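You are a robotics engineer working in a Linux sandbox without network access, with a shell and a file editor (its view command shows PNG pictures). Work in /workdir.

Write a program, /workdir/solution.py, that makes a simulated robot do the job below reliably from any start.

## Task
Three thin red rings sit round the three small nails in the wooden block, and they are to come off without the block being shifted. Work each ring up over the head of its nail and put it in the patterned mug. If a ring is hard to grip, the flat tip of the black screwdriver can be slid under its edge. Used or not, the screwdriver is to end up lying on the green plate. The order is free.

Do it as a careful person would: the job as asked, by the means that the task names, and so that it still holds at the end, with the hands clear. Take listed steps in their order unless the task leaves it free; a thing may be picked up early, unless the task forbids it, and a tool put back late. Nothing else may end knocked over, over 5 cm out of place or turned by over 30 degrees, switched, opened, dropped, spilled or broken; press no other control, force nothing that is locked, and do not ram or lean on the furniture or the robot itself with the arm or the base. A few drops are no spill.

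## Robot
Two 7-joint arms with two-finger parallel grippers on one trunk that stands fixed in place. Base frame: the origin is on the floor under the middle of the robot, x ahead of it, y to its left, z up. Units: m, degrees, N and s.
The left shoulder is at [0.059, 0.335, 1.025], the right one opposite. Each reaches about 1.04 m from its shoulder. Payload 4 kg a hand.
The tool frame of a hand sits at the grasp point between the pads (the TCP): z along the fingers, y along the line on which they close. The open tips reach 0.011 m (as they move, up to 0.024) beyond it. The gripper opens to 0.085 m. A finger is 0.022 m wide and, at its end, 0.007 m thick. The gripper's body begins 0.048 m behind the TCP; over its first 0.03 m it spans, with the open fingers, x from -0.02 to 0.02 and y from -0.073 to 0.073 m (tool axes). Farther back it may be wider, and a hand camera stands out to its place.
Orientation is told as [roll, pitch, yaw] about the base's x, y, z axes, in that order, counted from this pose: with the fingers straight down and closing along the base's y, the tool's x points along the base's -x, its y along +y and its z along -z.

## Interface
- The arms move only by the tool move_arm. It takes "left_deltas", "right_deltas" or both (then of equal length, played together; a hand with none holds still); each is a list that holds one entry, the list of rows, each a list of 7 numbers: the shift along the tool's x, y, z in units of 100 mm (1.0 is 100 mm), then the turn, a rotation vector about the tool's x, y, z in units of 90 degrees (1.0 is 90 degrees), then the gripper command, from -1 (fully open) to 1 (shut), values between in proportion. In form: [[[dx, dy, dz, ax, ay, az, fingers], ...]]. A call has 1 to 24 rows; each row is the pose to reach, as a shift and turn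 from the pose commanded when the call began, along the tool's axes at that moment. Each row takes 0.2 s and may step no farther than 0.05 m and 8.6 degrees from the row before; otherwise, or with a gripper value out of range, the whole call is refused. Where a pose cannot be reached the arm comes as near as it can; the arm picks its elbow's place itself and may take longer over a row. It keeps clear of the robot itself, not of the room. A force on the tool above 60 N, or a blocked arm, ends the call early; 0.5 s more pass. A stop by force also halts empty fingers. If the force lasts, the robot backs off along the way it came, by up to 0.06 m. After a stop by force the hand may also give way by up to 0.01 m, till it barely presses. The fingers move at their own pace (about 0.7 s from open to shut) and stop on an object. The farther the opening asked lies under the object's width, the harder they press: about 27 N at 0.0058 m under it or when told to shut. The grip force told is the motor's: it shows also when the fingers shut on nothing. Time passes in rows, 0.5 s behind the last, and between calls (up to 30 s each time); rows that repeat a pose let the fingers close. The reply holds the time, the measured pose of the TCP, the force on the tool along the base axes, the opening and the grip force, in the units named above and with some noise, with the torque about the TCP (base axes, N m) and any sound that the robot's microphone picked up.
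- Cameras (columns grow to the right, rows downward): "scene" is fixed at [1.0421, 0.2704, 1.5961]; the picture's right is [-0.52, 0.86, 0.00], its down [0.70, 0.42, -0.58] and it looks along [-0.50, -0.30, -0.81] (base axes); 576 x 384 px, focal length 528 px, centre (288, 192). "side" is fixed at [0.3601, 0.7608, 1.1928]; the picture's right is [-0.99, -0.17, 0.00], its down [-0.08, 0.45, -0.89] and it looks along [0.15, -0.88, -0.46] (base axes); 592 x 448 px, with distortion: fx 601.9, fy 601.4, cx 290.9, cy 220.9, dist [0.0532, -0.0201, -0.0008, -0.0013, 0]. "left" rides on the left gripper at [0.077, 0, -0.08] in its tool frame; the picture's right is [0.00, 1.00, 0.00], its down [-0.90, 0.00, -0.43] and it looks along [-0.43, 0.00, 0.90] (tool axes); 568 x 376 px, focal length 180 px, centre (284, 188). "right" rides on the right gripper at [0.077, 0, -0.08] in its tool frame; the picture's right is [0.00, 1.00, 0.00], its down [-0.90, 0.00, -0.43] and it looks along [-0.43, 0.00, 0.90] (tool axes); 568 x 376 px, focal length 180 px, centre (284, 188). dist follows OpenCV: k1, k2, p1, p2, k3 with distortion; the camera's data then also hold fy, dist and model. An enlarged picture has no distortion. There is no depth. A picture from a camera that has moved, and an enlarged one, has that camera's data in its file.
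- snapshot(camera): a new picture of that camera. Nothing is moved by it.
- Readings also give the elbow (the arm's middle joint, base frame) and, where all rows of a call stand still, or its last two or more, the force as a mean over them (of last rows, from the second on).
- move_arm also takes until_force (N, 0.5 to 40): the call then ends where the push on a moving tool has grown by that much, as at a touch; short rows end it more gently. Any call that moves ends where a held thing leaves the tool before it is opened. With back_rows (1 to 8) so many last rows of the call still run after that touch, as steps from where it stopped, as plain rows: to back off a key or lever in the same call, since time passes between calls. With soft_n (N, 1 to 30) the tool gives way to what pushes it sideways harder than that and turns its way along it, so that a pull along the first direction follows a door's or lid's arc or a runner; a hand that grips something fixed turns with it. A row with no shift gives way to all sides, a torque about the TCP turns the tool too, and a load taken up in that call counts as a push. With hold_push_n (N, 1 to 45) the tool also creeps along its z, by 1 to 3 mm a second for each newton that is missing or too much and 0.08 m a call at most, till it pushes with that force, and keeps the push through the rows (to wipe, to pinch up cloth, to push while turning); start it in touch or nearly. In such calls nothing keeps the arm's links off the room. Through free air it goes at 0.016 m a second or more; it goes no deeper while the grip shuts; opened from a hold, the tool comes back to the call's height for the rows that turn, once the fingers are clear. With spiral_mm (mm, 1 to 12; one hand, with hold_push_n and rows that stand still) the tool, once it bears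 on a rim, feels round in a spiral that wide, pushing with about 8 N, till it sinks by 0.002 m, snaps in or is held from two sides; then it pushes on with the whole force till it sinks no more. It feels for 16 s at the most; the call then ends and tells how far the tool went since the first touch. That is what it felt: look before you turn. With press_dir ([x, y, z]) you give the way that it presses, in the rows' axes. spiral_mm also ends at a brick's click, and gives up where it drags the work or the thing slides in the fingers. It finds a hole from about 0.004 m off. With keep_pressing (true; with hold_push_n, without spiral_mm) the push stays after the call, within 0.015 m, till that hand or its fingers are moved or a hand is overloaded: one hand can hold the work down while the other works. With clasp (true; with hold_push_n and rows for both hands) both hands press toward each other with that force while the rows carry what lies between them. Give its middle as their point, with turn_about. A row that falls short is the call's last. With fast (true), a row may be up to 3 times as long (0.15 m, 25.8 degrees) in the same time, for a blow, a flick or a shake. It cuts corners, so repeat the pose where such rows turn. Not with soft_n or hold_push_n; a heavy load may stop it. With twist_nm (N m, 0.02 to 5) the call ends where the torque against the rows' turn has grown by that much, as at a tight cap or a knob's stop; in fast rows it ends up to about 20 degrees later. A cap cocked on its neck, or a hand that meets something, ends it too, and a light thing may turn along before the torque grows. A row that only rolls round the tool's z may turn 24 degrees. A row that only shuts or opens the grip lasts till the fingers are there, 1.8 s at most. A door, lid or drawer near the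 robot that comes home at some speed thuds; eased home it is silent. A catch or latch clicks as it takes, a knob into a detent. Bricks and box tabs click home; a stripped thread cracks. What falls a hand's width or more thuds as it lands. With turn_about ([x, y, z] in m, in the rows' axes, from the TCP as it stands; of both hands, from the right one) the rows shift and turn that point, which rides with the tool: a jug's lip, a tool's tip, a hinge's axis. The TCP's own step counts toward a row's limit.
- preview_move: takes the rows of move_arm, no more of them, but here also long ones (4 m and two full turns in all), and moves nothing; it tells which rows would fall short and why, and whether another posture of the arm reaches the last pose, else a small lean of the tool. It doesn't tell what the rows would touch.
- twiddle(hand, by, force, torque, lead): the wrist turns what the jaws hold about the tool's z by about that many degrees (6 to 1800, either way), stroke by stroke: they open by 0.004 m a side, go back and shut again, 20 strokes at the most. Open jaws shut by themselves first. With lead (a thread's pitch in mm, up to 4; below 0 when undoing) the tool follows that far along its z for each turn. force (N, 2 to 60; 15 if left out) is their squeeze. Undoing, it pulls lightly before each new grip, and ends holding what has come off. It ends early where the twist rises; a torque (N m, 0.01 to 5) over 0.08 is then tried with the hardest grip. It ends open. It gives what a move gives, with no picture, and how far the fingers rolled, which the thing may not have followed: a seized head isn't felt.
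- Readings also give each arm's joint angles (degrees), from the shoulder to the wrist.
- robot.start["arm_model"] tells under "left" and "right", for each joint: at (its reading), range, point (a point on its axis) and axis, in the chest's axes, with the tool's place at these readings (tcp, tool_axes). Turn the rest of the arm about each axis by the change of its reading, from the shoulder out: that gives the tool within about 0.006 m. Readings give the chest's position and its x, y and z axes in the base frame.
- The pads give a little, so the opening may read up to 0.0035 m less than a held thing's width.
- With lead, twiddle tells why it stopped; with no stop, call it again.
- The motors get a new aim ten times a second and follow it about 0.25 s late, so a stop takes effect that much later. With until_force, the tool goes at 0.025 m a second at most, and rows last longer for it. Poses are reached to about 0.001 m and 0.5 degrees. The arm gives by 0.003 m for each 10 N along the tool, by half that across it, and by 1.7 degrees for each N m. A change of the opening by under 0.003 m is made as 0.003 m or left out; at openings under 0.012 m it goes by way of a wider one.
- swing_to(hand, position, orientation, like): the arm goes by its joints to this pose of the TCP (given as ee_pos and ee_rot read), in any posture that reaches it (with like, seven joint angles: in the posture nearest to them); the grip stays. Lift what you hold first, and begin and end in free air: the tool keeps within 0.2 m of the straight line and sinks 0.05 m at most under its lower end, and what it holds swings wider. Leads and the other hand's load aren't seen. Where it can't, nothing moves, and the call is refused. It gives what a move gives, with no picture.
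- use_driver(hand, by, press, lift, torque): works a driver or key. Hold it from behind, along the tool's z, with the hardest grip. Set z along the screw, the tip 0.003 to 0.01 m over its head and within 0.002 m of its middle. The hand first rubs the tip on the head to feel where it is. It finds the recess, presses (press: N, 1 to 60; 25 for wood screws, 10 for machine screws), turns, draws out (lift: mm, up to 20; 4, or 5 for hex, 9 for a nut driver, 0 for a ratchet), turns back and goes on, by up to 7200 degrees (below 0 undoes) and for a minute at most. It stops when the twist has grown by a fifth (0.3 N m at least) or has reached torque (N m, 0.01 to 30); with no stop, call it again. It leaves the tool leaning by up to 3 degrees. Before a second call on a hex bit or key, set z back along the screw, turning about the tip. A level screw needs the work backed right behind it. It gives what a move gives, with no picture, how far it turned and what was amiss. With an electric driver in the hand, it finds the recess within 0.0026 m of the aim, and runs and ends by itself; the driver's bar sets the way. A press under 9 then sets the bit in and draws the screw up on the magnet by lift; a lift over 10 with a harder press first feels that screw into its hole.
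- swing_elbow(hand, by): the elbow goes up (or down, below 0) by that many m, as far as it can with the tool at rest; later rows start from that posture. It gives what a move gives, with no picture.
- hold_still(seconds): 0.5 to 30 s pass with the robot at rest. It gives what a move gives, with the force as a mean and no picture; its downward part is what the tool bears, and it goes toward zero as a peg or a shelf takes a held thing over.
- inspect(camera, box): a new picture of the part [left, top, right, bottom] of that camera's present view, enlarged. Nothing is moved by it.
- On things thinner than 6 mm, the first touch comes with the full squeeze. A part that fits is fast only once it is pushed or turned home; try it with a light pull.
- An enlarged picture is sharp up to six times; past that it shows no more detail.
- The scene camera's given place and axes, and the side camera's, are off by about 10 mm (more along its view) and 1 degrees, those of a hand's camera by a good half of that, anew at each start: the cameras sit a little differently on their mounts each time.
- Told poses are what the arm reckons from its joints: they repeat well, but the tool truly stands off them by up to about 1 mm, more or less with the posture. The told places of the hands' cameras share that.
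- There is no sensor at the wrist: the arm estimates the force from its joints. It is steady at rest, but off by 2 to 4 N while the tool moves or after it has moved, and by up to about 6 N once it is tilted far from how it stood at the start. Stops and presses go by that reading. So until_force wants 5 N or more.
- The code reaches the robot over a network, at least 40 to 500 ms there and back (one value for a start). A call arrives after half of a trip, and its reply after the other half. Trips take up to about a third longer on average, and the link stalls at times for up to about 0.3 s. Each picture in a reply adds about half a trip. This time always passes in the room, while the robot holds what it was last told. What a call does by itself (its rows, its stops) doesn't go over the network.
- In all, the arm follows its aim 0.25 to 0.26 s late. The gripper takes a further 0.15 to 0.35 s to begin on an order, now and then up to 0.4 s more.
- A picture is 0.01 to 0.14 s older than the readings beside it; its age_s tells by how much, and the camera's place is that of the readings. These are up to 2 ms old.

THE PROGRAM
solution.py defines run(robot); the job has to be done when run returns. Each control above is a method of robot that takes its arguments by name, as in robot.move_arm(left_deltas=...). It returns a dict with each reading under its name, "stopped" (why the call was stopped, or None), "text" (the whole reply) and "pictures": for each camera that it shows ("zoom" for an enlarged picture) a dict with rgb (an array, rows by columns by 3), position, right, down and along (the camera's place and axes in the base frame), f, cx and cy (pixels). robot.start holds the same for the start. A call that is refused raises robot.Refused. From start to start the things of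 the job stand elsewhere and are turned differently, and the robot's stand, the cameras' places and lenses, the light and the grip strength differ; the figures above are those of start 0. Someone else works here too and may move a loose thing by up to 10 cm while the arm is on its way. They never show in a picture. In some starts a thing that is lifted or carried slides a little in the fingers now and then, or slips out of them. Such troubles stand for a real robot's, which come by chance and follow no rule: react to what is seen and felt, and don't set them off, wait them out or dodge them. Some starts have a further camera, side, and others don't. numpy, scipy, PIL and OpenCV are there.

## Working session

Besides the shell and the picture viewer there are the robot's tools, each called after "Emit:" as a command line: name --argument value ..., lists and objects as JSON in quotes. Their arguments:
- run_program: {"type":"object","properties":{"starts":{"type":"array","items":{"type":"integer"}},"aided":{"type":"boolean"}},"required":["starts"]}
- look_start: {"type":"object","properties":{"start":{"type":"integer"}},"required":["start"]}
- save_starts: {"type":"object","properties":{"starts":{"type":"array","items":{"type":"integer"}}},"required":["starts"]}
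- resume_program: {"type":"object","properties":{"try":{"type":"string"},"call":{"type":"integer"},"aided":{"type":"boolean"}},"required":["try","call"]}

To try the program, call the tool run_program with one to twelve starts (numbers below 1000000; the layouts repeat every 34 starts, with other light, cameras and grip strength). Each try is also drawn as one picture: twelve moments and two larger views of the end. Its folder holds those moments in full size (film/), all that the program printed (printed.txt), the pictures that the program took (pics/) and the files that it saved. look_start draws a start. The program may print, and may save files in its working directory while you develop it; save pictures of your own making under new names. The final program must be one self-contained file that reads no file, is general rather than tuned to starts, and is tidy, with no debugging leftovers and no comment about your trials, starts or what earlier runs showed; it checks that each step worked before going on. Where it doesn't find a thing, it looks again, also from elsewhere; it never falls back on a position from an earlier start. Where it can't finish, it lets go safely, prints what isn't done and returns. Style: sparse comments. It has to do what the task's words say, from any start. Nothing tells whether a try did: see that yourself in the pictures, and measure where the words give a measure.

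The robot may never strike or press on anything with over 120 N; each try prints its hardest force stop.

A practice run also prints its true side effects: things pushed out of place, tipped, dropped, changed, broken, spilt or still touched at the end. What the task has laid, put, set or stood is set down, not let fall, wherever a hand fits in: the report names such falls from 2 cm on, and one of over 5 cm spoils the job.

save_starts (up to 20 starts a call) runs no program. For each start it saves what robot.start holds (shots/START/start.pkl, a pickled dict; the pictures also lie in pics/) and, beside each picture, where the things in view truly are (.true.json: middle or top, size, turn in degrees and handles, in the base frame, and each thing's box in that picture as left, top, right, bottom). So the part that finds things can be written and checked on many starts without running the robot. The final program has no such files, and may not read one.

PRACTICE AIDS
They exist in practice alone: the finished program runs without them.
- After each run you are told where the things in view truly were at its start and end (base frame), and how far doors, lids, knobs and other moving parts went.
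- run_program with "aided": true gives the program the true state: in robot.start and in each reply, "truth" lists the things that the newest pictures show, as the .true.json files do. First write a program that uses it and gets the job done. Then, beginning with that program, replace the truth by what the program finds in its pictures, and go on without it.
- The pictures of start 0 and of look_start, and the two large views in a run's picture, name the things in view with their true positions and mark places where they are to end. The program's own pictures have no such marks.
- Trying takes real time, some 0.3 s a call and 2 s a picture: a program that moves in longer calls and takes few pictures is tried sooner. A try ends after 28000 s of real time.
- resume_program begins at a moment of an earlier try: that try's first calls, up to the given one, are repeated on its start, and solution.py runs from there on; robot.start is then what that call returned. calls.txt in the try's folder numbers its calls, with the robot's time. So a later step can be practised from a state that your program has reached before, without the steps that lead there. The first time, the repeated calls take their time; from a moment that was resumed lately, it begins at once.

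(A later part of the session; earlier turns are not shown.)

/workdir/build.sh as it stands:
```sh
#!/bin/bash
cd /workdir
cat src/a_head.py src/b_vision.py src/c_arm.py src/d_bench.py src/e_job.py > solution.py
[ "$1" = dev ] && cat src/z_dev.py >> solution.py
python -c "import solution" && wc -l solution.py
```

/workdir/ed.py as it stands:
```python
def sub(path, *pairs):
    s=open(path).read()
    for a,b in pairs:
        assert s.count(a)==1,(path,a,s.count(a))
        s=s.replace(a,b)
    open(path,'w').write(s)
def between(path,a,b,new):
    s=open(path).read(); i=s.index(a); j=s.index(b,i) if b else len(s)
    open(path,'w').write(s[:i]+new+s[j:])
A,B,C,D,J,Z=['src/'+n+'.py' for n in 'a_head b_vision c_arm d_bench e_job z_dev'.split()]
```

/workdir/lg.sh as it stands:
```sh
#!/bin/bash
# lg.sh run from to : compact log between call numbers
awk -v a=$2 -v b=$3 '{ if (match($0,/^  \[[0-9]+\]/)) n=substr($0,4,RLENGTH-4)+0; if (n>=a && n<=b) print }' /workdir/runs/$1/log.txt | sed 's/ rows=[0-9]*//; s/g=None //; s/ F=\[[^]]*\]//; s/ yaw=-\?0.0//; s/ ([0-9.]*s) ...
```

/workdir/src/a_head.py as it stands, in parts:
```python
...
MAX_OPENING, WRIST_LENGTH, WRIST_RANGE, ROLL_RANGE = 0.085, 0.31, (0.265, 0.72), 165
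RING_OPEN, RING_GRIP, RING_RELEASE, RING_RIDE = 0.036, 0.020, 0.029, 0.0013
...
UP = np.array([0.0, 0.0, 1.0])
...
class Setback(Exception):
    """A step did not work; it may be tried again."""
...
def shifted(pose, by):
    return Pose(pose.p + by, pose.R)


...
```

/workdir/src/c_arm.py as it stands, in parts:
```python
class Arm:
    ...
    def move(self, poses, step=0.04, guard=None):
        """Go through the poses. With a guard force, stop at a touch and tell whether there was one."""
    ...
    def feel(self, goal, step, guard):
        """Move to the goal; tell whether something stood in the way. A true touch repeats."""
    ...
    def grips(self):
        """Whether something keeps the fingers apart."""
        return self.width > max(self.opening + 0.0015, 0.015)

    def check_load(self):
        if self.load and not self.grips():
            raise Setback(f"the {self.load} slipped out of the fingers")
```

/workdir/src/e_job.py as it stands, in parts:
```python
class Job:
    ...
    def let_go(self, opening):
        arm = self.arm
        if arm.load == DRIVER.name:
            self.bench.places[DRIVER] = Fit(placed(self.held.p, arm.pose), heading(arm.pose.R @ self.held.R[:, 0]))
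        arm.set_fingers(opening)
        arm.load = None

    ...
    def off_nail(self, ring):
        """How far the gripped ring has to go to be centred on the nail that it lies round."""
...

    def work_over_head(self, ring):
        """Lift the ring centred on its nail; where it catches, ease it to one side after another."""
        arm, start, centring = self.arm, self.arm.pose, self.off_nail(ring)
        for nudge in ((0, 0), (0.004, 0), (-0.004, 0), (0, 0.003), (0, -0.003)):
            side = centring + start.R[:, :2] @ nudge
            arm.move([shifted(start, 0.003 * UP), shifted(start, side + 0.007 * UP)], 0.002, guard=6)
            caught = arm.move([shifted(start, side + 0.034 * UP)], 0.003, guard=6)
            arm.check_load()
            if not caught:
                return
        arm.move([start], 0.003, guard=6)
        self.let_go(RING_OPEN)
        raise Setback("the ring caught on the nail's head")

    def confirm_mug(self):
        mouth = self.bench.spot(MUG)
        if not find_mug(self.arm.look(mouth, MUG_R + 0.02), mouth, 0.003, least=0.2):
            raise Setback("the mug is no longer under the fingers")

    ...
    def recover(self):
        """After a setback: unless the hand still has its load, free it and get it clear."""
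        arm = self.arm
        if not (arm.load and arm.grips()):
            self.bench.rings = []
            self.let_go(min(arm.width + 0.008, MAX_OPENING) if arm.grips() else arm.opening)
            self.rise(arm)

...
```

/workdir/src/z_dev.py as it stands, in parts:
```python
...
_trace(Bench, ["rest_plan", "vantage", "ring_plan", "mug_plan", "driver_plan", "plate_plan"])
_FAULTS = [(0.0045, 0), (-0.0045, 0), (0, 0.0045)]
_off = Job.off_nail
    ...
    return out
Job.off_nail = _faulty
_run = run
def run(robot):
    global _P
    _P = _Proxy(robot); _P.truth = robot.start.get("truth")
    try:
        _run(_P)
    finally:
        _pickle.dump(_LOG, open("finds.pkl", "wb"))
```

```bash
cd /workdir && sed -i 's/ F=\\\[\[^\]\]\*\\\]\/\//XXXX\/\//' lg.sh; ./lg.sh 017_start56 73 104 150 | cut -c1-150; ./lg.sh 017_start58 24 42 150; for r in 55 56 57 58; do grep -c "g=6.*touch" runs/017_start$r/log.txt; done; grep -h cocked runs/017*/log.txt
```

```text
  [73] t=115.3 l g=5 p=[0.5376, -0.029, 0.7697] r=[0.1, 0.1, 149.8] F=[2.0, 0.4, 0.0] w=0.0356 f=0.3 j7=-6.2 STOP  8 : touch
  [74] t=116.9 l g=5 p=[0.5374, -0.0289, 0.7697] r=[0.1, 0.1, 149.8] F=[2.1, 0.1, 0.4] w=0.036 f=0.2 j7=-6.2 STOP  4 : touch
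  [75] t=118.0 l p=[0.5374, -0.0286, 0.7707] r=[0.2, 0.1, 149.8] F=[2.2, 0.0, -1.2] w=0.0356 f=0.0 j7=-6.2
  [76] t=119.9 l p=[0.5374, -0.0286, 0.7709] r=[0.2, 0.1, 149.8] F=[2.5, 0.1, -0.9] w=0.0248 f=17.9 j7=-6.2
  [77] find_ring s=0.005 -> [ 0.5377 -0.0288  0.7506] gr=-0.4 sup=0.68 ERR [0.7 0.2]
  [77] find_nail_head s=0.008 -> [ 0.5372 -0.0278  0.771 ]
FAULT (0.0045, 0)
  [78] t=122.5 l g=6 p=[0.5413, -0.0295, 0.7779] r=[0.2, 0.1, 149.8] F=[1.6, -0.7, -1.0] w=0.0248 f=17.2 j7=-6.0
  [79] t=125.2 l g=6 p=[0.5398, -0.0293, 0.7933] r=[0.2, 0.1, 149.8] F=[-0.7, 0.4, -2.2] w=0.0248 f=18.2 j7=-6.1 STOP  9 : touch
  [80] t=128.4 l g=6 p=[0.5394, -0.0297, 0.7762] r=[0.2, 0.1, 149.8] F=[1.7, 0.9, -0.2] w=0.0248 f=17.1 j7=-6.2 STOP  12 : touch
MOVED t=131.1 blocking with nails [0.537, -0.028, 0.702] -135.0 -> [0.541, -0.03, 0.702] -135.0
  [81] t=131.1 l g=6 p=[0.5434, -0.0314, 0.7932] r=[0.2, 0.3, 149.8] F=[1.3, 0.2, -1.3] w=0.0248 f=18.0 j7=-6.2 STOP  9 : touch
  [82] t=134.8 l g=6 p=[0.5365, -0.0285, 0.7765] r=[0.2, 0.1, 149.8] F=[0.7, -0.6, -0.5] w=0.0248 f=17.9 j7=-6.3
  [83] t=137.3 l g=6 p=[0.5368, -0.0266, 0.791] r=[0.2, -0.1, 149.9] F=[-0.8, 0.9, -1.4] w=0.0248 f=17.7 j7=-6.2 STOP  8 : touch
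  [84] t=140.6 l g=6 p=[0.5397, -0.0331, 0.7775] r=[0.3, -0.1, 149.8] F=[0.6, 0.3, 0.5] w=0.0248 f=17.0 j7=-6.5
  [85] t=143.0 l g=6 p=[0.5396, -0.0328, 0.7898] r=[0.1, 0.3, 149.8] F=[-0.8, 1.3, -0.5] w=0.0248 f=17.7 j7=-6.7 STOP  7 : touch
  [86] t=146.5 l g=6 p=[0.5425, -0.0274, 0.7781] r=[0.2, -0.1, 149.8] F=[-1.4, 0.9, 1.6] w=0.0248 f=17.6 j7=-6.0
  [87] t=148.8 l g=6 p=[0.5427, -0.0278, 0.7925] r=[0.3, 0.1, 149.8] F=[-0.1, -1.0, 4.5] w=0.0248 f=17.8 j7=-6.0 STOP  7 : touch
  [88] t=151.6 l g=6 p=[0.5371, -0.0273, 0.7707] r=[0.1, 0.3, 149.8] F=[-0.5, 0.4, 3.3] w=0.0248 f=17.9 j7=-6.4 STOP  8 : touch
  [89] t=153.5 l p=[0.5371, -0.0273, 0.7707] r=[0.1, 0.3, 149.8] F=[-0.5, 0.4, 2.8] w=0.036 f=0.0 j7=-6.4
Setback: the ring caught on the nail's head.
recover []
  [90] t=155.0 l p=[0.5371, -0.0273, 0.7707] r=[0.1, 0.3, 149.8] F=[-0.5, 0.4, 2.7] w=0.036 f=0.1 j7=-6.4
  [91] t=156.5 l p=[0.5373, -0.028, 0.8255] r=[0.1, 0.3, 149.8] F=[0.4, -0.2, -2.1] w=0.036 f=0.0 j7=-6.5
search_rings []
  vantage: [0.5025 0.0011 0.9285] stance [140.   0.   0.]
  [93] t=158.8 l p=[0.5021, 0.0012, 0.9289] r=[0.1, -0.2, 140.1] F=[2.0, 1.4, -0.5] w=0.036 f=0.0 j7=2.0
  [94] find_block s=0.02 -> [ 0.5399 -0.0288  0.7475] yaw=135.4 gr=-0.6 sup=0.85 ERR [ 0.9 -0.8]
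  [95] find_mug s=0.02 -> [0.6611 0.1022 0.7395] gr=0.0 sup=0.69 ERR [-2.6  0.6]
  [96] find_mug s=0.13 -> [0.6616 0.1032 0.7395] gr=0.0 sup=0.66 ERR [-2.1  1.6]
  [98] find_ring s=0.015 -> [0.4816 0.0287 0.7493] gr=-0.3 sup=0.88 ERR [-0.4 -0.3]
  [99] find_ring s=0.015 -> [ 0.5365 -0.0272  0.7493] gr=-0.3 sup=1.00 ERR [-0.5 -0.2]
  [100] find_ring s=0.015 -> [ 0.5956 -0.0833  0.7493] gr=-0.2 sup=1.00 ERR [0.6 0.7]
pick_ring []
  [101] t=165.2 l p=[0.5026, 0.0011, 0.9284] r=[0.1, -0.3, 140.2] F=[2.1, 1.6, 0.4] w=0.036 f=0.0 j7=1.9
  ring_plan: [ 0.5365 -0.0272  0.7786] stance [140.   0.   0.]
  [103] t=167.3 l p=[0.5376, -0.0277, 0.8261] r=[-0.3, -0.1, 139.7] F=[1.0, 0.1, 1.4] w=0.036 f=0.0 j7=1.7
  [104] find_ring s=0.015 -> [ 0.5366 -0.0271  0.7493] gr=-0.3 sup=0.85 ERR [-0.4 -0.1]
  ring_plan: [ 0.5366 -0.0271  0.7786] stance [140.   0.   0.]
  [24] t=23.5 r p=[0.7449, -0.2302, 0.9279] r=[0.3, 7.9, -180.0] F=[-2.7, -1.1, -0.8] w=0.0853 f=0.1 j7=-9.7
  [25] find_plate s=0.02 -> [ 0.8259 -0.2164  0.6811] gr=-1.2 sup=1.00 ERR [-0.1 -0.4]
pick_driver []
  [26] find_mug s=0.02 -> [0.7338 0.0599 0.7401] gr=0.0 sup=0.72 ERR [ 3.  -0.3]
  [27] t=25.7 r p=[0.7449, -0.2304, 0.9282] r=[0.3, 7.9, -179.9] F=[-2.3, -0.7, -1.0] w=0.0464 f=0.0 j7=-9.7
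  driver_plan: [ 0.4793 -0.0306  0.6844] stance [134.   0.   0.]
  [29] t=28.7 r p=[0.4796, -0.0294, 0.8272] r=[0.0, -0.1, 134.0] F=[-2.2, 0.1, -0.3] w=0.0464 f=0.0 j7=-75.3
  [30] find_block s=0.02 -> None
  [31] find_block s=0.13 -> None
  [32] find_driver s=0.02 -> [ 0.4793 -0.0286  0.6749] yaw=-47.0 gr=0.0 sup=0.88 ERR [-0.2  2. ]
  driver_plan: [ 0.4793 -0.0286  0.6844] stance [133.   0.   0.]
  [34] t=31.4 r p=[0.4791, -0.0288, 0.8257] r=[0.0, -0.1, 133.0] F=[-2.5, 0.2, -0.6] w=0.046 f=0.0 j7=-76.2
MOVED t=36.6 flat screwdriver [0.522, -0.073, 0.673] -45.0 -> [0.487, 0.013, 0.673] -45.0
  [35] t=36.6 r g=8 p=[0.4804, -0.0285, 0.7127] r=[0.0, -0.2, 133.0] F=[-2.5, -0.4, -0.1] w=0.0464 f=0.0 j7=-74.3
  [36] t=38.0 r g=8 p=[0.4789, -0.0286, 0.6916] r=[-0.1, 0.3, 133.0] F=[-2.1, -0.5, -0.1] w=0.0464 f=0.1 j7=-74.5
  [37] t=40.2 r g=6 p=[0.48, -0.028, 0.6856] r=[0.0, -0.2, 133.0] F=[-2.7, -0.6, 0.8] w=0.0464 f=0.1 j7=-74.0 STOP  5 : touch
  [38] t=41.6 r g=6 p=[0.4791, -0.0289, 0.6853] r=[-0.3, -0.2, 133.0] F=[-2.0, 0.4, 1.2] w=0.0464 f=0.1 j7=-73.8 STOP  2 : touch
  [39] t=42.4 r p=[0.4791, -0.0289, 0.6875] r=[0.2, 0.0, 133.1] F=[-1.7, -0.6, -0.2] w=0.0464 f=0.0 j7=-74.1
  [40] t=44.4 r p=[0.4793, -0.0288, 0.6877] r=[0.2, 0.0, 133.1] F=[-1.9, -0.4, -0.2] w=0.0 f=33.8 j7=-74.1
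Setback: the handle is not between the fingers.
recover []
  [41] t=45.5 r p=[0.4793, -0.0288, 0.6877] r=[0.2, 0.0, 133.1] F=[-1.7, -0.5, -0.3] w=0.0 f=35.0 j7=-74.1
  [42] t=47.5 r p=[0.4787, -0.0285, 0.8268] r=[0.1, 0.0, 133.1] F=[-3.1, 0.3, -2.1] w=0.0 f=34.6 j7=-75.7
locate ['screwdriver']
  vantage: [4.449e-01 3.000e-04 9.291e-01] stance [140.   0.   0.]
10
12
11
14
```

```bash
cd /workdir && python - <<'E'
from ed import *
between(J,'    def work_over_head','    def confirm_mug','''    def work_over_head(self, ring):
        """Lift the ring, centred on its nail; if it catches, lay it back."""
        arm, start, centring = self.arm, self.arm.pose, self.off_nail(ring)
        arm.move([shifted(start, 0.003 * UP), shifted(start, centring + 0.007 * UP)], 0.002)
        if arm.move([shifted(start, centring + 0.034 * UP)], 0.003, guard=6):
            arm.feel(shifted(start, centring), 0.003, 8)
            self.let_go(RING_OPEN)
            raise Setback("the ring caught on the nail's head")
        arm.check_load()

''')
sub(J,("self.let_go(min(arm.width + 0.008, MAX_OPENING) if arm.grips() else arm.opening)","self.let_go(arm.width + 0.008 if arm.opening <= RING_GRIP else arm.opening)"))
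sub(Z,("Job.off_nail = _faulty\n",'''Job.off_nail = _faulty
_feel = Arm.feel
_SKIP = [2]
def _nofeel(self, goal, step, guard):
    if guard == 8 and _sys._getframe(1).f_code.co_name == "work_over_head" and _SKIP[0] > 0:
        _SKIP[0] -= 1; self.move([shifted(self.pose, -0.004 * UP)]); return True
    return _feel(self, goal, step, guard)
Arm.feel = _nofeel
'''),("_FAULTS = [(0.0045, 0), (-0.0045, 0), (0, 0.0045)]","_FAULTS = [(0.0048, 0), (-0.005, 0), (0.0048, 0), (0, 0.0048)]"))
E
./build.sh dev
```

```text
1248 solution.py
```

Emit:
run_program --starts '[59,60,61]' --aided true

```text
start 59: the program ran to its end; ended at 359 s after 263 calls; force stops 0; side effects: none; picture: runs/018_start59/film.png
truly, at the start (base frame, m): hose washer middle [0.481, 0.028, 0.749], turned -135.0 degrees; mug middle [0.515, 0.232, 0.698], turned 59.0 degrees; hose washer middle [0.537, -0.028, 0.749], turned -135.0 degrees; hose washer middle [0.594, -0.085, 0.749], turned -90.0 degrees; flat screwdriver middle [0.464, -0.134, 0.673], turned -51.0 degrees; plate middle [0.812, -0.208, 0.669], turned 50.0 degrees; first nail middle [0.481, 0.028, 0.761], slid to 0.0 (shut 0.0, open 0.022); second nail middle [0.537, -0.028, 0.761], slid to 0.0 (shut 0.0, open 0.022); kettle lid middle [0.799, 0.31, 0.873], turned to -0.0 degrees (shut 0.0, open 82.0); third nail middle [0.594, -0.085, 0.761], slid to 0.0 (shut 0.0, open 0.022); kettle switch middle [0.689, 0.304, 0.696], turned to 0.0 degrees (shut 0.0, open 14.0); blocking with nails middle [0.537, -0.028, 0.702], turned -135.0 degrees; kettle middle [0.786, 0.285, 0.772], turned -115.0 degrees; plywood board middle [0.764, 0.057, 0.649], turned -135.0 degrees; kettle base middle [0.8, 0.313, 0.669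], turned -115.0 degrees
truly, at the end (base frame, m): hose washer middle [0.507, 0.221, 0.666], turned -121.0 degrees; mug middle [0.515, 0.233, 0.698], turned 57.0 degrees; hose washer middle [0.506, 0.221, 0.669], turned -124.0 degrees; hose washer middle [0.502, 0.216, 0.673], turned -70.0 degrees; flat screwdriver middle [0.821, -0.21, 0.688], turned -1.0 degrees; plate middle [0.812, -0.209, 0.669], turned 51.0 degrees; first nail middle [0.478, 0.03, 0.761], slid to 0.0 (shut 0.0, open 0.022); third nail middle [0.592, -0.082, 0.761], slid to -0.0 (shut 0.0, open 0.022); second nail middle [0.535, -0.026, 0.761], slid to 0.0 (shut 0.0, open 0.022); kettle lid middle [0.798, 0.31, 0.873], turned to -0.0 degrees (shut 0.0, open 82.0)
truly, parts that move: first nail slides from 0 (shut) to 22 (open) mm: 0 at the start, 0 to 0 on the way, 0 at the end; second nail slides from 0 (shut) to 22 (open) mm: 0 at the start, 0 to 0 on the way, 0 at the end; kettle lid turns from 0 (shut) to 82 (open) degrees: -0 at the start, -0 to -0 on the way, -0 at the end; third nail slides from 0 (shut) to 22 (open) mm: 0 at the start, 0 to 0 on the way, -0 at the end; kettle switch turns from 0 (shut) to 14 (open) degrees: 0 at the start, 0 to 0 on the way, 0 at the end; microwave time dial turns from 0 (shut) to 330 (open) degrees: -0 at the start, -0 to -0 on the way, -0 at the end
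[76] FAULT
[80] Setback: the ring caught on the nail's head.
[102] FAULT
[106] Setback: the ring caught on the nail's head.
[128] FAULT
[132] Setback: the ring caught on the nail's head.
[154] FAULT
[158] Setback: the ring caught on the nail's head.

start 60: the program ran to its end; ended at 344 s after 282 calls; force stops 1, the hardest at 60 N; side effects: none; picture: runs/018_start60/film.png
truly, at the start (base frame, m): hose washer middle [0.445, 0.134, 0.749], turned -135.0 degrees; mug middle [0.477, 0.343, 0.698], turned 23.0 degrees; hose washer middle [0.502, 0.078, 0.749], turned -135.0 degrees; hose washer middle [0.559, 0.021, 0.749], turned -90.0 degrees; flat screwdriver middle [0.398, 0.042, 0.673], turned -38.0 degrees; plate middle [0.737, -0.168, 0.669], turned 55.0 degrees; third nail middle [0.559, 0.021, 0.761], slid to 0.0 (shut 0.0, open 0.022); first nail middle [0.445, 0.134, 0.761], slid to 0.0 (shut 0.0, open 0.022); second nail middle [0.502, 0.078, 0.761], slid to 0.0 (shut 0.0, open 0.022); blocking with nails middle [0.502, 0.078, 0.702], turned -135.0 degrees; kettle lid middle [0.763, 0.416, 0.873], turned to -0.0 degrees (shut 0.0, open 82.0); kettle switch middle [0.653, 0.41, 0.696], turned to 0.0 degrees (shut 0.0, open 14.0); kettle middle [0.751, 0.391, 0.772], turned -115.0 degrees
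truly, at the end (base frame, m): hose washer middle [0.462, 0.338, 0.666], turned -151.0 degrees; mug middle [0.476, 0.343, 0.698], turned 23.0 degrees; hose washer middle [0.451, 0.329, 0.669], turned -56.0 degrees; hose washer middle [0.465, 0.342, 0.672], turned -58.0 degrees; flat screwdriver middle [0.741, -0.176, 0.688], turned -45.0 degrees; plate middle [0.738, -0.169, 0.669], turned 56.0 degrees; first nail middle [0.444, 0.135, 0.761], slid to 0.0 (shut 0.0, open 0.022); second nail middle [0.5, 0.079, 0.761], slid to 0.0 (shut 0.0, open 0.022); kettle lid middle [0.763, 0.416, 0.873], turned to -0.0 degrees (shut 0.0, open 82.0); blocking with nails middle [0.5, 0.079, 0.702], turned -135.0 degrees; kettle switch middle [0.653, 0.41, 0.696], turned to 0.0 degrees (shut 0.0, open 14.0)
truly, parts that move: third nail slides from 0 (shut) to 22 (open) mm: 0 at the start, 0 to 0 on the way, 0 at the end; first nail slides from 0 (shut) to 22 (open) mm: 0 at the start, 0 to 0 on the way, 0 at the end; second nail slides from 0 (shut) to 22 (open) mm: 0 at the start, 0 to 0 on the way, 0 at the end; kettle lid turns from 0 (shut) to 82 (open) degrees: -0 at the start, -0 to -0 on the way, -0 at the end; kettle switch turns from 0 (shut) to 14 (open) degrees: 0 at the start, 0 to 0 on the way, 0 at the end; microwave time dial turns from 0 (shut) to 330 (open) degrees: -0 at the start, -0 to -0 on the way, -0 at the end; microwave start button slides from 0 (shut) to 2 (open) mm: -0 at the start, -0 to -0 on the way, -0 at the end
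[74] Setback: the left arm stopped: stopped in row 5 (left hand): the force on the tool passed its limit at 60 N (the readings are from after the stop); th
[96] FAULT
[100] Setback: the ring caught on the nail's head.
[122] FAULT
[126] Setback: the ring caught on the nail's head.
[148] FAULT
[152] Setback: the ring caught on the nail's head.
[174] FAULT
[178] Setback: the ring caught on the nail's head.

start 61: the program ran to its end; ended at 386 s after 266 calls; force stops 0; side effects: none; picture: runs/018_start61/film.png
truly, at the start (base frame, m): hose washer middle [0.481, 0.17, 0.749], turned -135.0 degrees; mug middle [0.522, 0.356, 0.698], turned 68.0 degrees; hose washer middle [0.537, 0.113, 0.749], turned -135.0 degrees; hose washer middle [0.594, 0.057, 0.749], turned -90.0 degrees; flat screwdriver middle [0.457, -0.001, 0.673], turned -44.0 degrees; plate middle [0.788, -0.059, 0.669], turned 126.0 degrees; third nail middle [0.594, 0.057, 0.761], slid to 0.0 (shut 0.0, open 0.022); first nail middle [0.481, 0.17, 0.761], slid to 0.0 (shut 0.0, open 0.022); second nail middle [0.537, 0.113, 0.761], slid to 0.0 (shut 0.0, open 0.022); kettle lid middle [0.798, 0.451, 0.873], turned to -0.0 degrees (shut 0.0, open 82.0); blocking with nails middle [0.537, 0.113, 0.702], turned -135.0 degrees; kettle switch middle [0.689, 0.445, 0.696], turned to 0.0 degrees (shut 0.0, open 14.0); kettle middle [0.786, 0.426, 0.772], turned -115.0 degrees
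truly, at the end (base frame, m): hose washer middle [0.515, 0.344, 0.666], turned -145.0 degrees; mug middle [0.522, 0.357, 0.698], turned 67.0 degrees; hose washer middle [0.514, 0.344, 0.669], turned -103.0 degrees; hose washer middle [0.515, 0.344, 0.673], turned -63.0 degrees; flat screwdriver middle [0.801, -0.072, 0.687], turned -46.0 degrees; plate middle [0.788, -0.058, 0.669], turned 125.0 degrees; first nail middle [0.48, 0.169, 0.761], slid to 0.0 (shut 0.0, open 0.022); second nail middle [0.537, 0.113, 0.761], slid to 0.0 (shut 0.0, open 0.022); blocking with nails middle [0.537, 0.113, 0.702], turned -135.0 degrees; third nail middle [0.594, 0.057, 0.761], slid to -0.0 (shut 0.0, open 0.022)
truly, parts that move: third nail slides from 0 (shut) to 22 (open) mm: 0 at the start, 0 to 0 on the way, -0 at the end; first nail slides from 0 (shut) to 22 (open) mm: 0 at the start, 0 to 0 on the way, 0 at the end; second nail slides from 0 (shut) to 22 (open) mm: 0 at the start, 0 to 0 on the way, 0 at the end; kettle lid turns from 0 (shut) to 82 (open) degrees: -0 at the start, -0 to -0 on the way, -0 at the end; kettle switch turns from 0 (shut) to 14 (open) degrees: 0 at the start, 0 to 0 on the way, 0 at the end; microwave time dial turns from 0 (shut) to 330 (open) degrees: -0 at the start, -0 to -0 on the way, -0 at the end
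[79] FAULT
[83] Setback: the ring caught on the nail's head.
[105] FAULT
[109] Setback: the ring caught on the nail's head.
[131] FAULT
[135] Setback: the ring caught on the nail's head.
[157] FAULT
[161] Setback: the ring caught on the nail's head.
```

```bash
cd /workdir && ls && cat src/z_dev.py && ./lg.sh 018_start60 55 85 260
```

```text
build.sh
ds.py
ed.py
ev.py
exp
fv.py
hv.py
lg.sh
mont.py
nd.py
old_driver.txt
pics
runs
shots
solution.py
src
start0
summ.py
summ2.py
summ3.py
t1.py
t10.py
t11.py
t12.py
t13.py
t14.py
t15.py
t16.py
t17.py
t18.py
t2.py
t3.py
t4.py
t5.py
t6.py
t7.py
t8.py
t9.py
tile.py
v


# ---- development hook (not part of the final program) ----
import pickle as _pickle, time as _time, sys as _sys
_LOG = []
_TRUTH_FOR = ()
import builtins as _b
_F = None
def print(*a, **k):
    global _F
    if _F is None: _F = open("log.txt", "w")
    _b.print(*a, **k, file=_F, flush=True)
    if a and isinstance(a[0], str) and a[0][:1].isupper(): _b.print(f"[{_P.n}]", a[0][:150])
class _Proxy:
    def __init__(s, robot):
        s._r = robot; s.n = 0; s.truth = None; s.last = {t['name']: t for t in robot.start.get('truth') or []}
    def __getattr__(s, k):
        v = getattr(s._r, k)
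        if k in ("start", "Refused"): return v
        def call(**kw):
            r = v(**kw); s.n += 1
            if r.get("truth"):
                s.truth = r["truth"]
                for t in s.truth:
                    if t["name"] in ("mug", "plate", "flat screwdriver", "blocking with nails", "kettle"):
                        o = s.last.get(t["name"], t)
                        if apart(o["centre"], t["centre"]) > 0.004 and (t["name"] != "flat screwdriver" or abs(t["centre"][2] - o["centre"][2]) < 0.002 and t["centre"][2] < 0.69):
                            print(f"MOVED t={r.get('time')} {t['name']} {o['centre']} {o['yaw']} -> {t['centre']} {t['yaw']}")
                        s.last[t["name"]] = t
            if k == "move_arm":
                n = "left" if "left_deltas" in kw else "right"
                print(f"  [{s.n}] t={r['time']} {n[0]} rows={len(kw[n+'_deltas'][0])} g={kw.get('until_force')} p={r[n+'_ee_pos']} r={r[n+'_ee_rot']} F={r[n+'_wrist_force']} w={r[n+'_grip_width']} f={r[n+'_finger_force']} j7={r[n+'_joint angles'][6]}"
                      + (f" STOP {r['stopped'].replace('the force on the tool changed by as much as was asked', 'touch').split(';')[0]}" if r["stopped"] else "") + (" TEXT " + " ".join(l for l in r["text"].splitlines() if "sound" in l.lower() or "heard" in l.lower()) if "sound" in r["text"].lower() or "heard" in r["text"].lower() else ""))
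            elif k == "preview_move":
                if "every row is in" not in r["text"]: print(f"  [{s.n}] preview {r['text'][:500]!r}")
            return r
        return call
def _wrap(name):
    f = globals()[name]
    def g(view, near, search, **kw):
        t = _time.process_time(); out = f(view, near, search, **kw)
        tr = ""
        key = {"find_ring": "hose washer", "find_cocked_ring": "hose washer", "find_mug": "mug", "find_plate": "plate", "find_driver": "flat screwdriver", "find_block": "blocking with nails"}.get(name)
        true = None
        if _P.truth and key and out is not None:
            c = [np.array(t_["centre"]) + {"mug": -0.016, "flat screwdriver": -0.06}.get(key, 0) * turn(t_.get("yaw") or 0)[:, 0] for t_ in _P.truth if t_["name"] == key]
            if c:
                true = min(c, key=lambda p: apart(p, out.p)); tr = f" ERR {np.round((out.p - true)[:2] * 1000, 1)}"
        o = None if out is None else np.round(out, 4) if name == "find_nail_head" else f"{np.round(out.p, 4)} yaw={out.yaw or 0:.1f} gr={out.growth*1000:.1f} sup={out.support:.2f}"
        if _sys._getframe(1).f_code.co_name != "calibrate" or out is None: print(f"  [{_P.n}] {name} s={search} -> {o}{tr} ({_time.process_time()-t:.1f}s)")
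        _LOG.append(dict(n=_P.n, name=name, picture=view.picture, eye=view.eye, axes=view.axes, hidden=view.hidden, near=near, search=search, truth=_P.truth, out=None if out is None else tuple(out)))
        if _P.truth and name in _TRUTH_FOR:
            for t_ in _P.truth:
                if t_["name"] == key:
                    p = np.array(t_["centre"]) + {"mug": -0.016, "flat screwdriver": -0.06}.get(key, 0) * turn(t_.get("yaw") or 0)[:, 0]
                    if np.abs(p - near)[:2].max() < search: return Fit(at_height(p, near[2]), t_.get("yaw") or 0, 0, 1)
            return None
        return out
    globals()[name] = g
    return g
for _n in ("find_ring", "find_cocked_ring", "find_nail_head", "find_mug", "find_plate", "find_driver", "find_block"): _wrap(_n)
BLOCK, PLATE, MUG, DRIVER = (k._replace(find=globals()[k.find.__name__]) for k in (BLOCK, PLATE, MUG, DRIVER))
_solve = solve_mount
def solve_mount(s, r):
    out = _solve(s, r); print("  mount", len(s), np.round(out[0][:3] * 1000, 1), np.round(np.degrees(out[0][3:]), 2), "rings", np.round(out[1], 4).tolist(), "miss", round(out[2] * 1000, 2)); return out
def _trace(cls, names):
    for n in names:
        def mk(n, f):
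            def g(self, *a, **k):
                t = _time.process_time()
                if cls is Job: print(f"{n} {[getattr(x, 'name', '') for x in a]}")
                out = f(self, *a, **k)
                if cls is Bench: print(f"  {n}: {np.round(out[-1].p, 4)} stance {np.round(stance_of(out[-1].R))} ({_time.process_time()-t:.1f}s)")
                return out
            return g
        setattr(cls, n, mk(n, getattr(cls, n)))
_trace(Job, ["calibrate", "locate", "pick_driver", "lay_driver", "pick_ring", "drop_ring", "search_rings", "recover", "set_down"])
_trace(Bench, ["rest_plan", "vantage", "ring_plan", "mug_plan", "driver_plan", "plate_plan"])
_FAULTS = [(0.0048, 0), (-0.005, 0), (0.0048, 0), (0, 0.0048)]
_off = Job.off_nail
def _faulty(self, ring):
    out = _off(self, ring)
    if _FAULTS and ring.yaw is None and out.any():
        f = _FAULTS.pop(0); print("FAULT", f); out = out + self.arm.pose.R[:, :2] @ f
    return out
Job.off_nail = _faulty
_feel = Arm.feel
_SKIP = [2]
def _nofeel(self, goal, step, guard):
    if guard == 8 and _sys._getframe(1).f_code.co_name == "work_over_head" and _SKIP[0] > 0:
        _SKIP[0] -= 1; self.move([shifted(self.pose, -0.004 * UP)]); return True
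    return _feel(self, goal, step, guard)
Arm.feel = _nofeel
_run = run
def run(robot):
    global _P
    _P = _Proxy(robot); _P.truth = robot.start.get("truth")
    try:
        _run(_P)
    finally:
        _pickle.dump(_LOG, open("finds.pkl", "wb"))

  [55] t=73.4 l p=[0.5438, 0.0932, 0.9285] r=[0.1, 0.0, 20.0] F=[-0.7, 1.3, -0.2] w=0.0853 f=0.0 j7=123.0
  vantage: [0.5179 0.0793 0.8524] stance [20. 16.  8.]
  [58] t=76.5 l p=[0.5178, 0.0795, 0.8514] r=[2.0, -17.7, 19.5] F=[0.6, 0.0, 0.7] w=0.0853 f=0.1 j7=97.1
  vantage: [0.4808 0.1392 0.8524] stance [80. 16. -8.]
  [61] t=80.2 l p=[0.4807, 0.1397, 0.8527] r=[-17.4, 4.9, 79.6] F=[0.3, 0.5, 0.3] w=0.0853 f=0.0 j7=67.5
  vantage: [0.4631 0.1263 0.8524] stance [160.   0. -16.]
  [64] t=84.3 l p=[0.4626, 0.1264, 0.8525] r=[15.1, 5.1, 160.6] F=[-0.9, 2.0, 0.9] w=0.0853 f=0.1 j7=23.1
  mount 12 [ 0.6 -3.1 -9.2] [-0.45  0.11  0.16] rings [[0.5578, 0.0221, 0.7492], [0.501, 0.0782, 0.7492], [0.4441, 0.1344, 0.7492]] miss 0.21
  mount 12 [ 0.6 -3.1 -9.2] [-0.45  0.11  0.15] rings [[0.5578, 0.0221, 0.7492], [0.501, 0.0782, 0.7492], [0.4441, 0.1344, 0.7492]] miss 0.19
pick_ring []
  [66] t=87.0 l p=[0.4626, 0.1264, 0.8525] r=[15.0, 5.1, 160.5] F=[-0.8, 2.0, 0.8] w=0.0364 f=0.0 j7=23.2
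  ring_plan: [0.4441 0.1344 0.7786] stance [150.   0.   0.]
  [68] t=88.6 l p=[0.445, 0.134, 0.8254] r=[0.3, 0.3, 150.0] F=[-0.3, 1.1, 0.2] w=0.0364 f=0.1 j7=11.5
  [69] find_ring s=0.015 -> [0.4445 0.1349 0.7492] gr=-0.2 sup=0.85 ERR [-0.5  0.9]
  ring_plan: [0.4445 0.1349 0.7786] stance [150.   0.   0.]
  [71] t=90.2 l p=[0.4434, 0.1351, 0.8133] r=[-0.3, -0.1, 150.1] F=[-0.6, 0.3, 0.3] w=0.0364 f=0.1 j7=11.1
  [72] t=92.3 l g=8 p=[0.4448, 0.1352, 0.779] r=[0.4, -0.3, 150.0] F=[-1.0, 1.2, 0.5] w=0.0364 f=0.1 j7=12.6
  [73] t=94.3 l g=5 p=[0.4448, 0.1348, 0.77] r=[0.1, 0.1, 150.0] F=[-0.6, 0.9, 2.0] w=0.0364 f=0.1 j7=12.5 STOP  7 : touch
  [74] t=96.1 l g=5 p=[0.4454, 0.1347, 0.7698] r=[0.1, 0.1, 150.0] F=[0.3, 1.0, 1.3] w=0.0364 f=0.0 j7=12.4 STOP  5 : the force on the tool passed its limit at 60 N (the readings are from after the stop)
Setback: the left arm stopped:  5 : the force on the tool passed its limit at 60 N (the readings are from after the stop); the commanded pose is now the measured one.
recover []
  [75] t=97.4 l p=[0.4456, 0.1347, 0.7699] r=[0.1, 0.1, 150.1] F=[-0.1, 1.2, 0.4] w=0.0364 f=0.2 j7=12.5
  [76] t=98.7 l p=[0.4456, 0.1341, 0.8256] r=[0.1, 0.3, 150.0] F=[-0.7, 0.7, 0.6] w=0.0364 f=0.2 j7=10.9
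search_rings []
  vantage: [0.4665 0.1072 0.9285] stance [140.   0.   0.]
  [78] t=100.6 l p=[0.4664, 0.1077, 0.9283] r=[0.0, -0.1, 139.9] F=[0.4, 0.5, -0.5] w=0.0364 f=0.1 j7=15.2
  [79] find_block s=0.02 -> [0.5015 0.0778 0.7475] yaw=135.2 gr=-0.5 sup=0.95 ERR [-0.5 -0.2]
  [80] find_mug s=0.02 -> [0.4605 0.3397 0.7395] gr=0.0 sup=0.71 ERR [-1.7  2.9]
  [82] find_ring s=0.015 -> [0.4443 0.1348 0.7492] gr=-0.2 sup=0.88 ERR [-1.7  0.8]
  [83] find_ring s=0.015 -> [0.501  0.0789 0.7492] gr=-0.2 sup=1.00 ERR [-1.   0.9]
  [84] find_ring s=0.015 -> [0.5578 0.0224 0.7492] gr=-0.2 sup=1.00 ERR [-0.2  0.4]
pick_ring []
  [85] t=103.9 l p=[0.4665, 0.1081, 0.9278] r=[0.0, -0.2, 140.0] F=[-0.3, 1.0, -1.0] w=0.0364 f=0.1 j7=15.2
  ring_plan: [0.4443 0.1348 0.7786] stance [140.   0.   0.]
```

```bash
cd /workdir && cat src/a_head.py src/c_arm.py
```

```text
"""Lay the screwdriver on the plate, and lift the three rings off their nails into the mug."""
import heapq
from collections import namedtuple
from contextlib import suppress
from itertools import combinations, islice, product

import cv2
import numpy as np
from numpy.linalg import norm
from scipy.ndimage import gaussian_filter
from scipy.optimize import least_squares
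from scipy.spatial import ConvexHull
from scipy.spatial.transform import Rotation

# Sizes of the things, in metres. Angles are in degrees throughout.
RING_R, RING_H = 0.0125, 0.0035
NAIL_H, HEAD_R, NAIL_PITCH = 0.0235, 0.0042, 0.08
BLOCK_L, BLOCK_W, BLOCK_H = 0.26, 0.089, 0.089
MUG_R, MUG_BORE, MUG_H = 0.034, 0.0308, 0.081
PLATE_R, PLATE_H = 0.115, 0.022
PLATE_PROFILE = ([0.058, 0.075, PLATE_R], [0.006, 0.016, PLATE_H])
# The screwdriver's origin is the place where it is gripped; its x runs toward the tip.
HANDLE_R, DRIVER_MIDDLE, DRIVER_TIP = 0.0158, 0.06, 0.167
HANDLE_PROFILE = ([-0.047, -0.04, -0.01, 0.02, 0.037, 0.05, 0.058],
                  [0.009, 0.0145, HANDLE_R, 0.0145, 0.0112, 0.012, 0.008])

MAX_OPENING, WRIST_LENGTH, WRIST_RANGE, ROLL_RANGE = 0.085, 0.31, (0.265, 0.72), 165
RING_OPEN, RING_GRIP, RING_RELEASE, RING_RIDE = 0.036, 0.020, 0.029, 0.0013
DRIVER_OPEN, DRIVER_OFFSET, DRIVER_REST = 0.046, 0.048, 0.029
UP = np.array([0.0, 0.0, 1.0])
DOWN = np.diag([-1.0, 1.0, -1.0])

Pose = namedtuple("Pose", "p R")
Outline = namedtuple("Outline", "points normals thickness")
Fit = namedtuple("Fit", "p yaw growth support", defaults=(0.0, 0.0, 0.0))
Kind = namedtuple("Kind", "name height radius scores find")


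class Setback(Exception):
    """A step did not work; it may be tried again."""


class NoWay(Setback):
    """The arm in use cannot get there."""


def turn(yaw=0.0, pitch=0.0, roll=0.0):
    return Rotation.from_euler("xyz", [roll, pitch, yaw], degrees=True).as_matrix()


def tilt(lean):
    return Rotation.from_rotvec([lean[1], -lean[0], 0.0], degrees=True).as_matrix()


def facing(stance):
    """The hand's orientation for a stance: its yaw, and the fingers' lean toward x and y."""
    return tilt(stance[1:]) @ turn(stance[0]) @ DOWN


def stance_of(R):
    level = norm(R[:2, 2])
    lean = R[:2, 2] * np.degrees(np.arctan2(level, -R[2, 2])) / max(level, 1e-9)
    return np.append(heading(-tilt(lean).T @ R[:, 0]), lean)


def angle_between(a, b):
    return np.degrees(np.arccos(np.clip((np.trace(a.T @ b) - 1) / 2, -1.0, 1.0)))


def wrap(angle):
    return (angle + 180.0) % 360.0 - 180.0


def heading(v):
    return np.degrees(np.arctan2(v[1], v[0]))


def at_height(p, z):
    return np.array([p[0], p[1], z])


def apart(a, b):
    return norm(np.subtract(a, b)[..., :2], axis=-1)


def shifted(pose, by):
    return Pose(pose.p + by, pose.R)


def raised_to(pose, z):
    return Pose(at_height(pose.p, z), pose.R)


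def backed(pose, by):
    return shifted(pose, -by * pose.R[:, 2])


def backed_to(pose, z):
    return backed(pose, (pose.p[2] - z) / pose.R[2, 2])


def placed(points, pose):
    return points @ pose.R.T + pose.p


def spokes(n):
    a = np.arange(n) * 2 * np.pi / n
    return np.stack([np.cos(a), np.sin(a), np.zeros(n)], axis=1)


def box_points(low, high, n=3):
    return np.array(list(product(*(np.linspace(a, b, n) for a, b in zip(low, high)))))


def tip_reach(opening):
    """How far the fingertips stand beyond the TCP; they swing forward as they close."""
    return np.sqrt(0.0575 ** 2 - (0.037 - (MAX_OPENING - opening) / 2) ** 2) - 0.033


def hand_parts(opening):
    """Surface points of the hand in its tool frame, as a list of convex parts."""
    tip, gap = tip_reach(opening), opening / 2
    # Sections through a finger: z, inner y, outer y, half width.
    pad = [(tip, gap, gap + 0.007, 0.011), (tip - 0.004, gap, gap + 0.014, 0.011),
           (tip - 0.036, gap, gap + 0.015, 0.011)]
    links = [(tip - 0.037, gap + 0.005, gap + 0.024, 0.014), (tip - 0.051, gap, gap + 0.032, 0.019),
             (-0.075, 0.01, 0.068, 0.02)]
    parts = []
    for sections, side in product((pad, links), (-1, 1)):
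        levels = np.vstack([np.linspace(a, b, 2 + int((a[0] - b[0]) / 0.007))
                            for a, b in zip(sections, sections[1:])])
        parts.append(np.array([(x, side * y, z) for z, inner, outer, half in levels
                               for x in (-half, 0, half) for y in (inner, outer)]))
    parts.append(box_points((-0.02, -0.03, -0.075), (0.02, 0.03, -0.048)))
    return parts


def hand_points(opening):
    wrist = [0.047 * spokes(12) - z * UP for z in np.arange(0.08, 0.36, 0.03)]
    cameras = [box_points((0.06, -0.018, -0.12), (0.102, 0.018, -0.074)),
               box_points((0.04, -0.047, -0.19), (0.088, 0.047, -0.14)),
               box_points((-0.068, -0.022, -0.14), (-0.04, 0.022, -0.085))]
    return np.vstack(hand_parts(opening) + wrist + cameras)


def driver_points():
    girth = spokes(8)[:, [2, 0, 1]]
    return np.vstack([girth * np.interp(x, *HANDLE_PROFILE, right=0.004) + [x, 0, 0]
                      for x in np.linspace(HANDLE_PROFILE[0][0], DRIVER_TIP, 22)])


class Arm:
    def __init__(self, robot, name):
        self.robot, self.name = robot, name
        self.read(robot.start)
        model = robot.start["arm_model"][name]
        self.shoulder = np.add(robot.start["chest position"], model["point"][1])
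        self.roll_sign = np.sign(model["axis"][6][2])
        self.lens = robot.start["pictures"][name]
        eye, axes = camera_pose(self.lens, np.zeros(6))
        self.mount = Pose((eye - self.pose.p) @ self.pose.R, self.pose.R.T @ axes)
        self.fix = None
        self.opening = MAX_OPENING
        self.load = None
        self.balks = 0

    def read(self, reply):
        R = turn(*reply[f"{self.name}_ee_rot"][::-1]) @ DOWN
        self.pose = Pose(np.array(reply[f"{self.name}_ee_pos"]), R)
        self.width = reply[f"{self.name}_grip_width"]
        self.roll = reply[f"{self.name}_joint angles"][6]
        return reply

    def view(self, picture):
        hand = [placed(part, self.pose) for part in hand_parts(min(self.width, MAX_OPENING))]
        return View(picture, self.fix, hand)

    def look(self, centre=None, half=0.0):
        """The hand camera's whole view, or its enlargement of a level square about `centre`."""
        if centre is None:
            return self.view(self.robot.snapshot(camera=self.name)["pictures"][self.name])
        axes = self.pose.R @ self.mount.R
        told = dict(zip(("right", "down", "along"), axes.T), position=placed(self.mount.p, self.pose))
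        pixels = View({**self.lens, **told}, self.fix).project(centre + half * spokes(16))
        size = np.array(self.lens["rgb"].shape[1::-1])
        low, high = np.clip(pixels.min(axis=0), 0, size), np.clip(pixels.max(axis=0), 0, size)
        extent = np.maximum(high - low, 64)
        low = np.clip((low + high - extent) / 2, 0, size - extent)
        box = [int(v) for v in np.append(low, low + extent)]
        return self.view(self.robot.inspect(camera=self.name, box=box)["pictures"]["zoom"])

    def wrist(self, pose):
        return backed(pose, WRIST_LENGTH).p - self.shoulder

    def twist(self, pose):
        return stance_of(pose.R)[0] - heading(self.wrist(pose))

    def roll_at(self, pose):
        """Roughly where the last joint would stand at this pose."""
        return wrap(self.roll + self.roll_sign * (self.twist(pose) - self.twist(self.pose)))

    def effort(self, poses):
        """A cost for going through these poses; infinite beyond the arm's range."""
        spans = [norm(self.wrist(pose)) for pose in poses]
        slack = min(min(spans) - WRIST_RANGE[0], WRIST_RANGE[1] - max(spans))
        if slack < 0:
            return np.inf
        rolls = np.array([self.roll] + [self.roll_at(pose) for pose in poses])
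        spare = ROLL_RANGE - np.abs(rolls[1:]).max()
        if spare < 0:
            return np.inf
        return np.abs(np.diff(rolls)).sum() / 200 + max(0, 1 - spare / 30) + max(0, 0.4 - slack / 0.04)

    def route(self, poses, step):
        """Small steps through the poses, turning the way round that the last joint allows."""
        steps = []
        for a, b in zip([self.pose] + poses, poses):
            start = stance_of(a.R)
            change = stance_of(b.R) - start
            swing = wrap(heading(self.wrist(b)) - heading(self.wrist(a)))
            change[0] = self.roll_sign * (self.roll_at(b) - self.roll_at(a)) + swing
            n = int(max(norm(b.p - a.p) / step, norm(change) / 7)) + 1
            steps += [Pose(a.p + t * (b.p - a.p), facing(start + t * change))
                      for t in np.linspace(0, 1, n + 1)[1:]]
        return steps

    def rows(self, poses):
        p, R = self.pose
        grip = 1 - 2 * self.opening / MAX_OPENING
        rows = [[*(pose.p - p) @ R * 10, *Rotation.from_matrix(R.T @ pose.R).as_rotvec(degrees=True) / 90,
                 grip] for pose in poses]
        return {f"{self.name}_deltas": [np.array(rows).tolist()]}

    def can_follow(self, poses):
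        steps = self.route(poses, 0.03)
        reply = self.robot.preview_move(**self.rows(steps[::-(len(steps) // 24 + 1)][::-1]))
        return "every row is in reach" in reply["text"]

    def move(self, poses, step=0.04, guard=None):
        """Go through the poses. With a guard force, stop at a touch and tell whether there was one."""
        steps = self.route(poses, step)
        options = {"until_force": guard} if guard else {}
        for first in range(0, len(steps), 23):
            reply = self.read(self.robot.move_arm(**self.rows(steps[first:first + 23]), **options))
            if guard and "as much as was asked" in (reply["stopped"] or ""):
                return True
            if reply["stopped"]:
                raise Setback(f"the {self.name} arm stopped: {reply['stopped']}")
            goal = steps[:first + 23][-1]
            if norm(goal.p - self.pose.p) > 0.006 or angle_between(goal.R, self.pose.R) > 2.5:
                raise Setback(f"the {self.name} arm fell short")
        return False

    def feel(self, goal, step, guard):
        """Move to the goal; tell whether something stood in the way. A true touch repeats."""
        touched = None
        while self.move([goal], step, guard):
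            if touched is not None and norm(self.pose.p - touched) < 0.003:
                return True
            touched = self.pose.p
        return False

    def set_fingers(self, opening):
        self.opening = opening
        self.read(self.robot.move_arm(**self.rows([self.pose] * 3)))

    def grips(self):
        """Whether something keeps the fingers apart."""
        return self.width > max(self.opening + 0.0015, 0.015)

    def check_load(self):
        if self.load and not self.grips():
            raise Setback(f"the {self.load} slipped out of the fingers")
```

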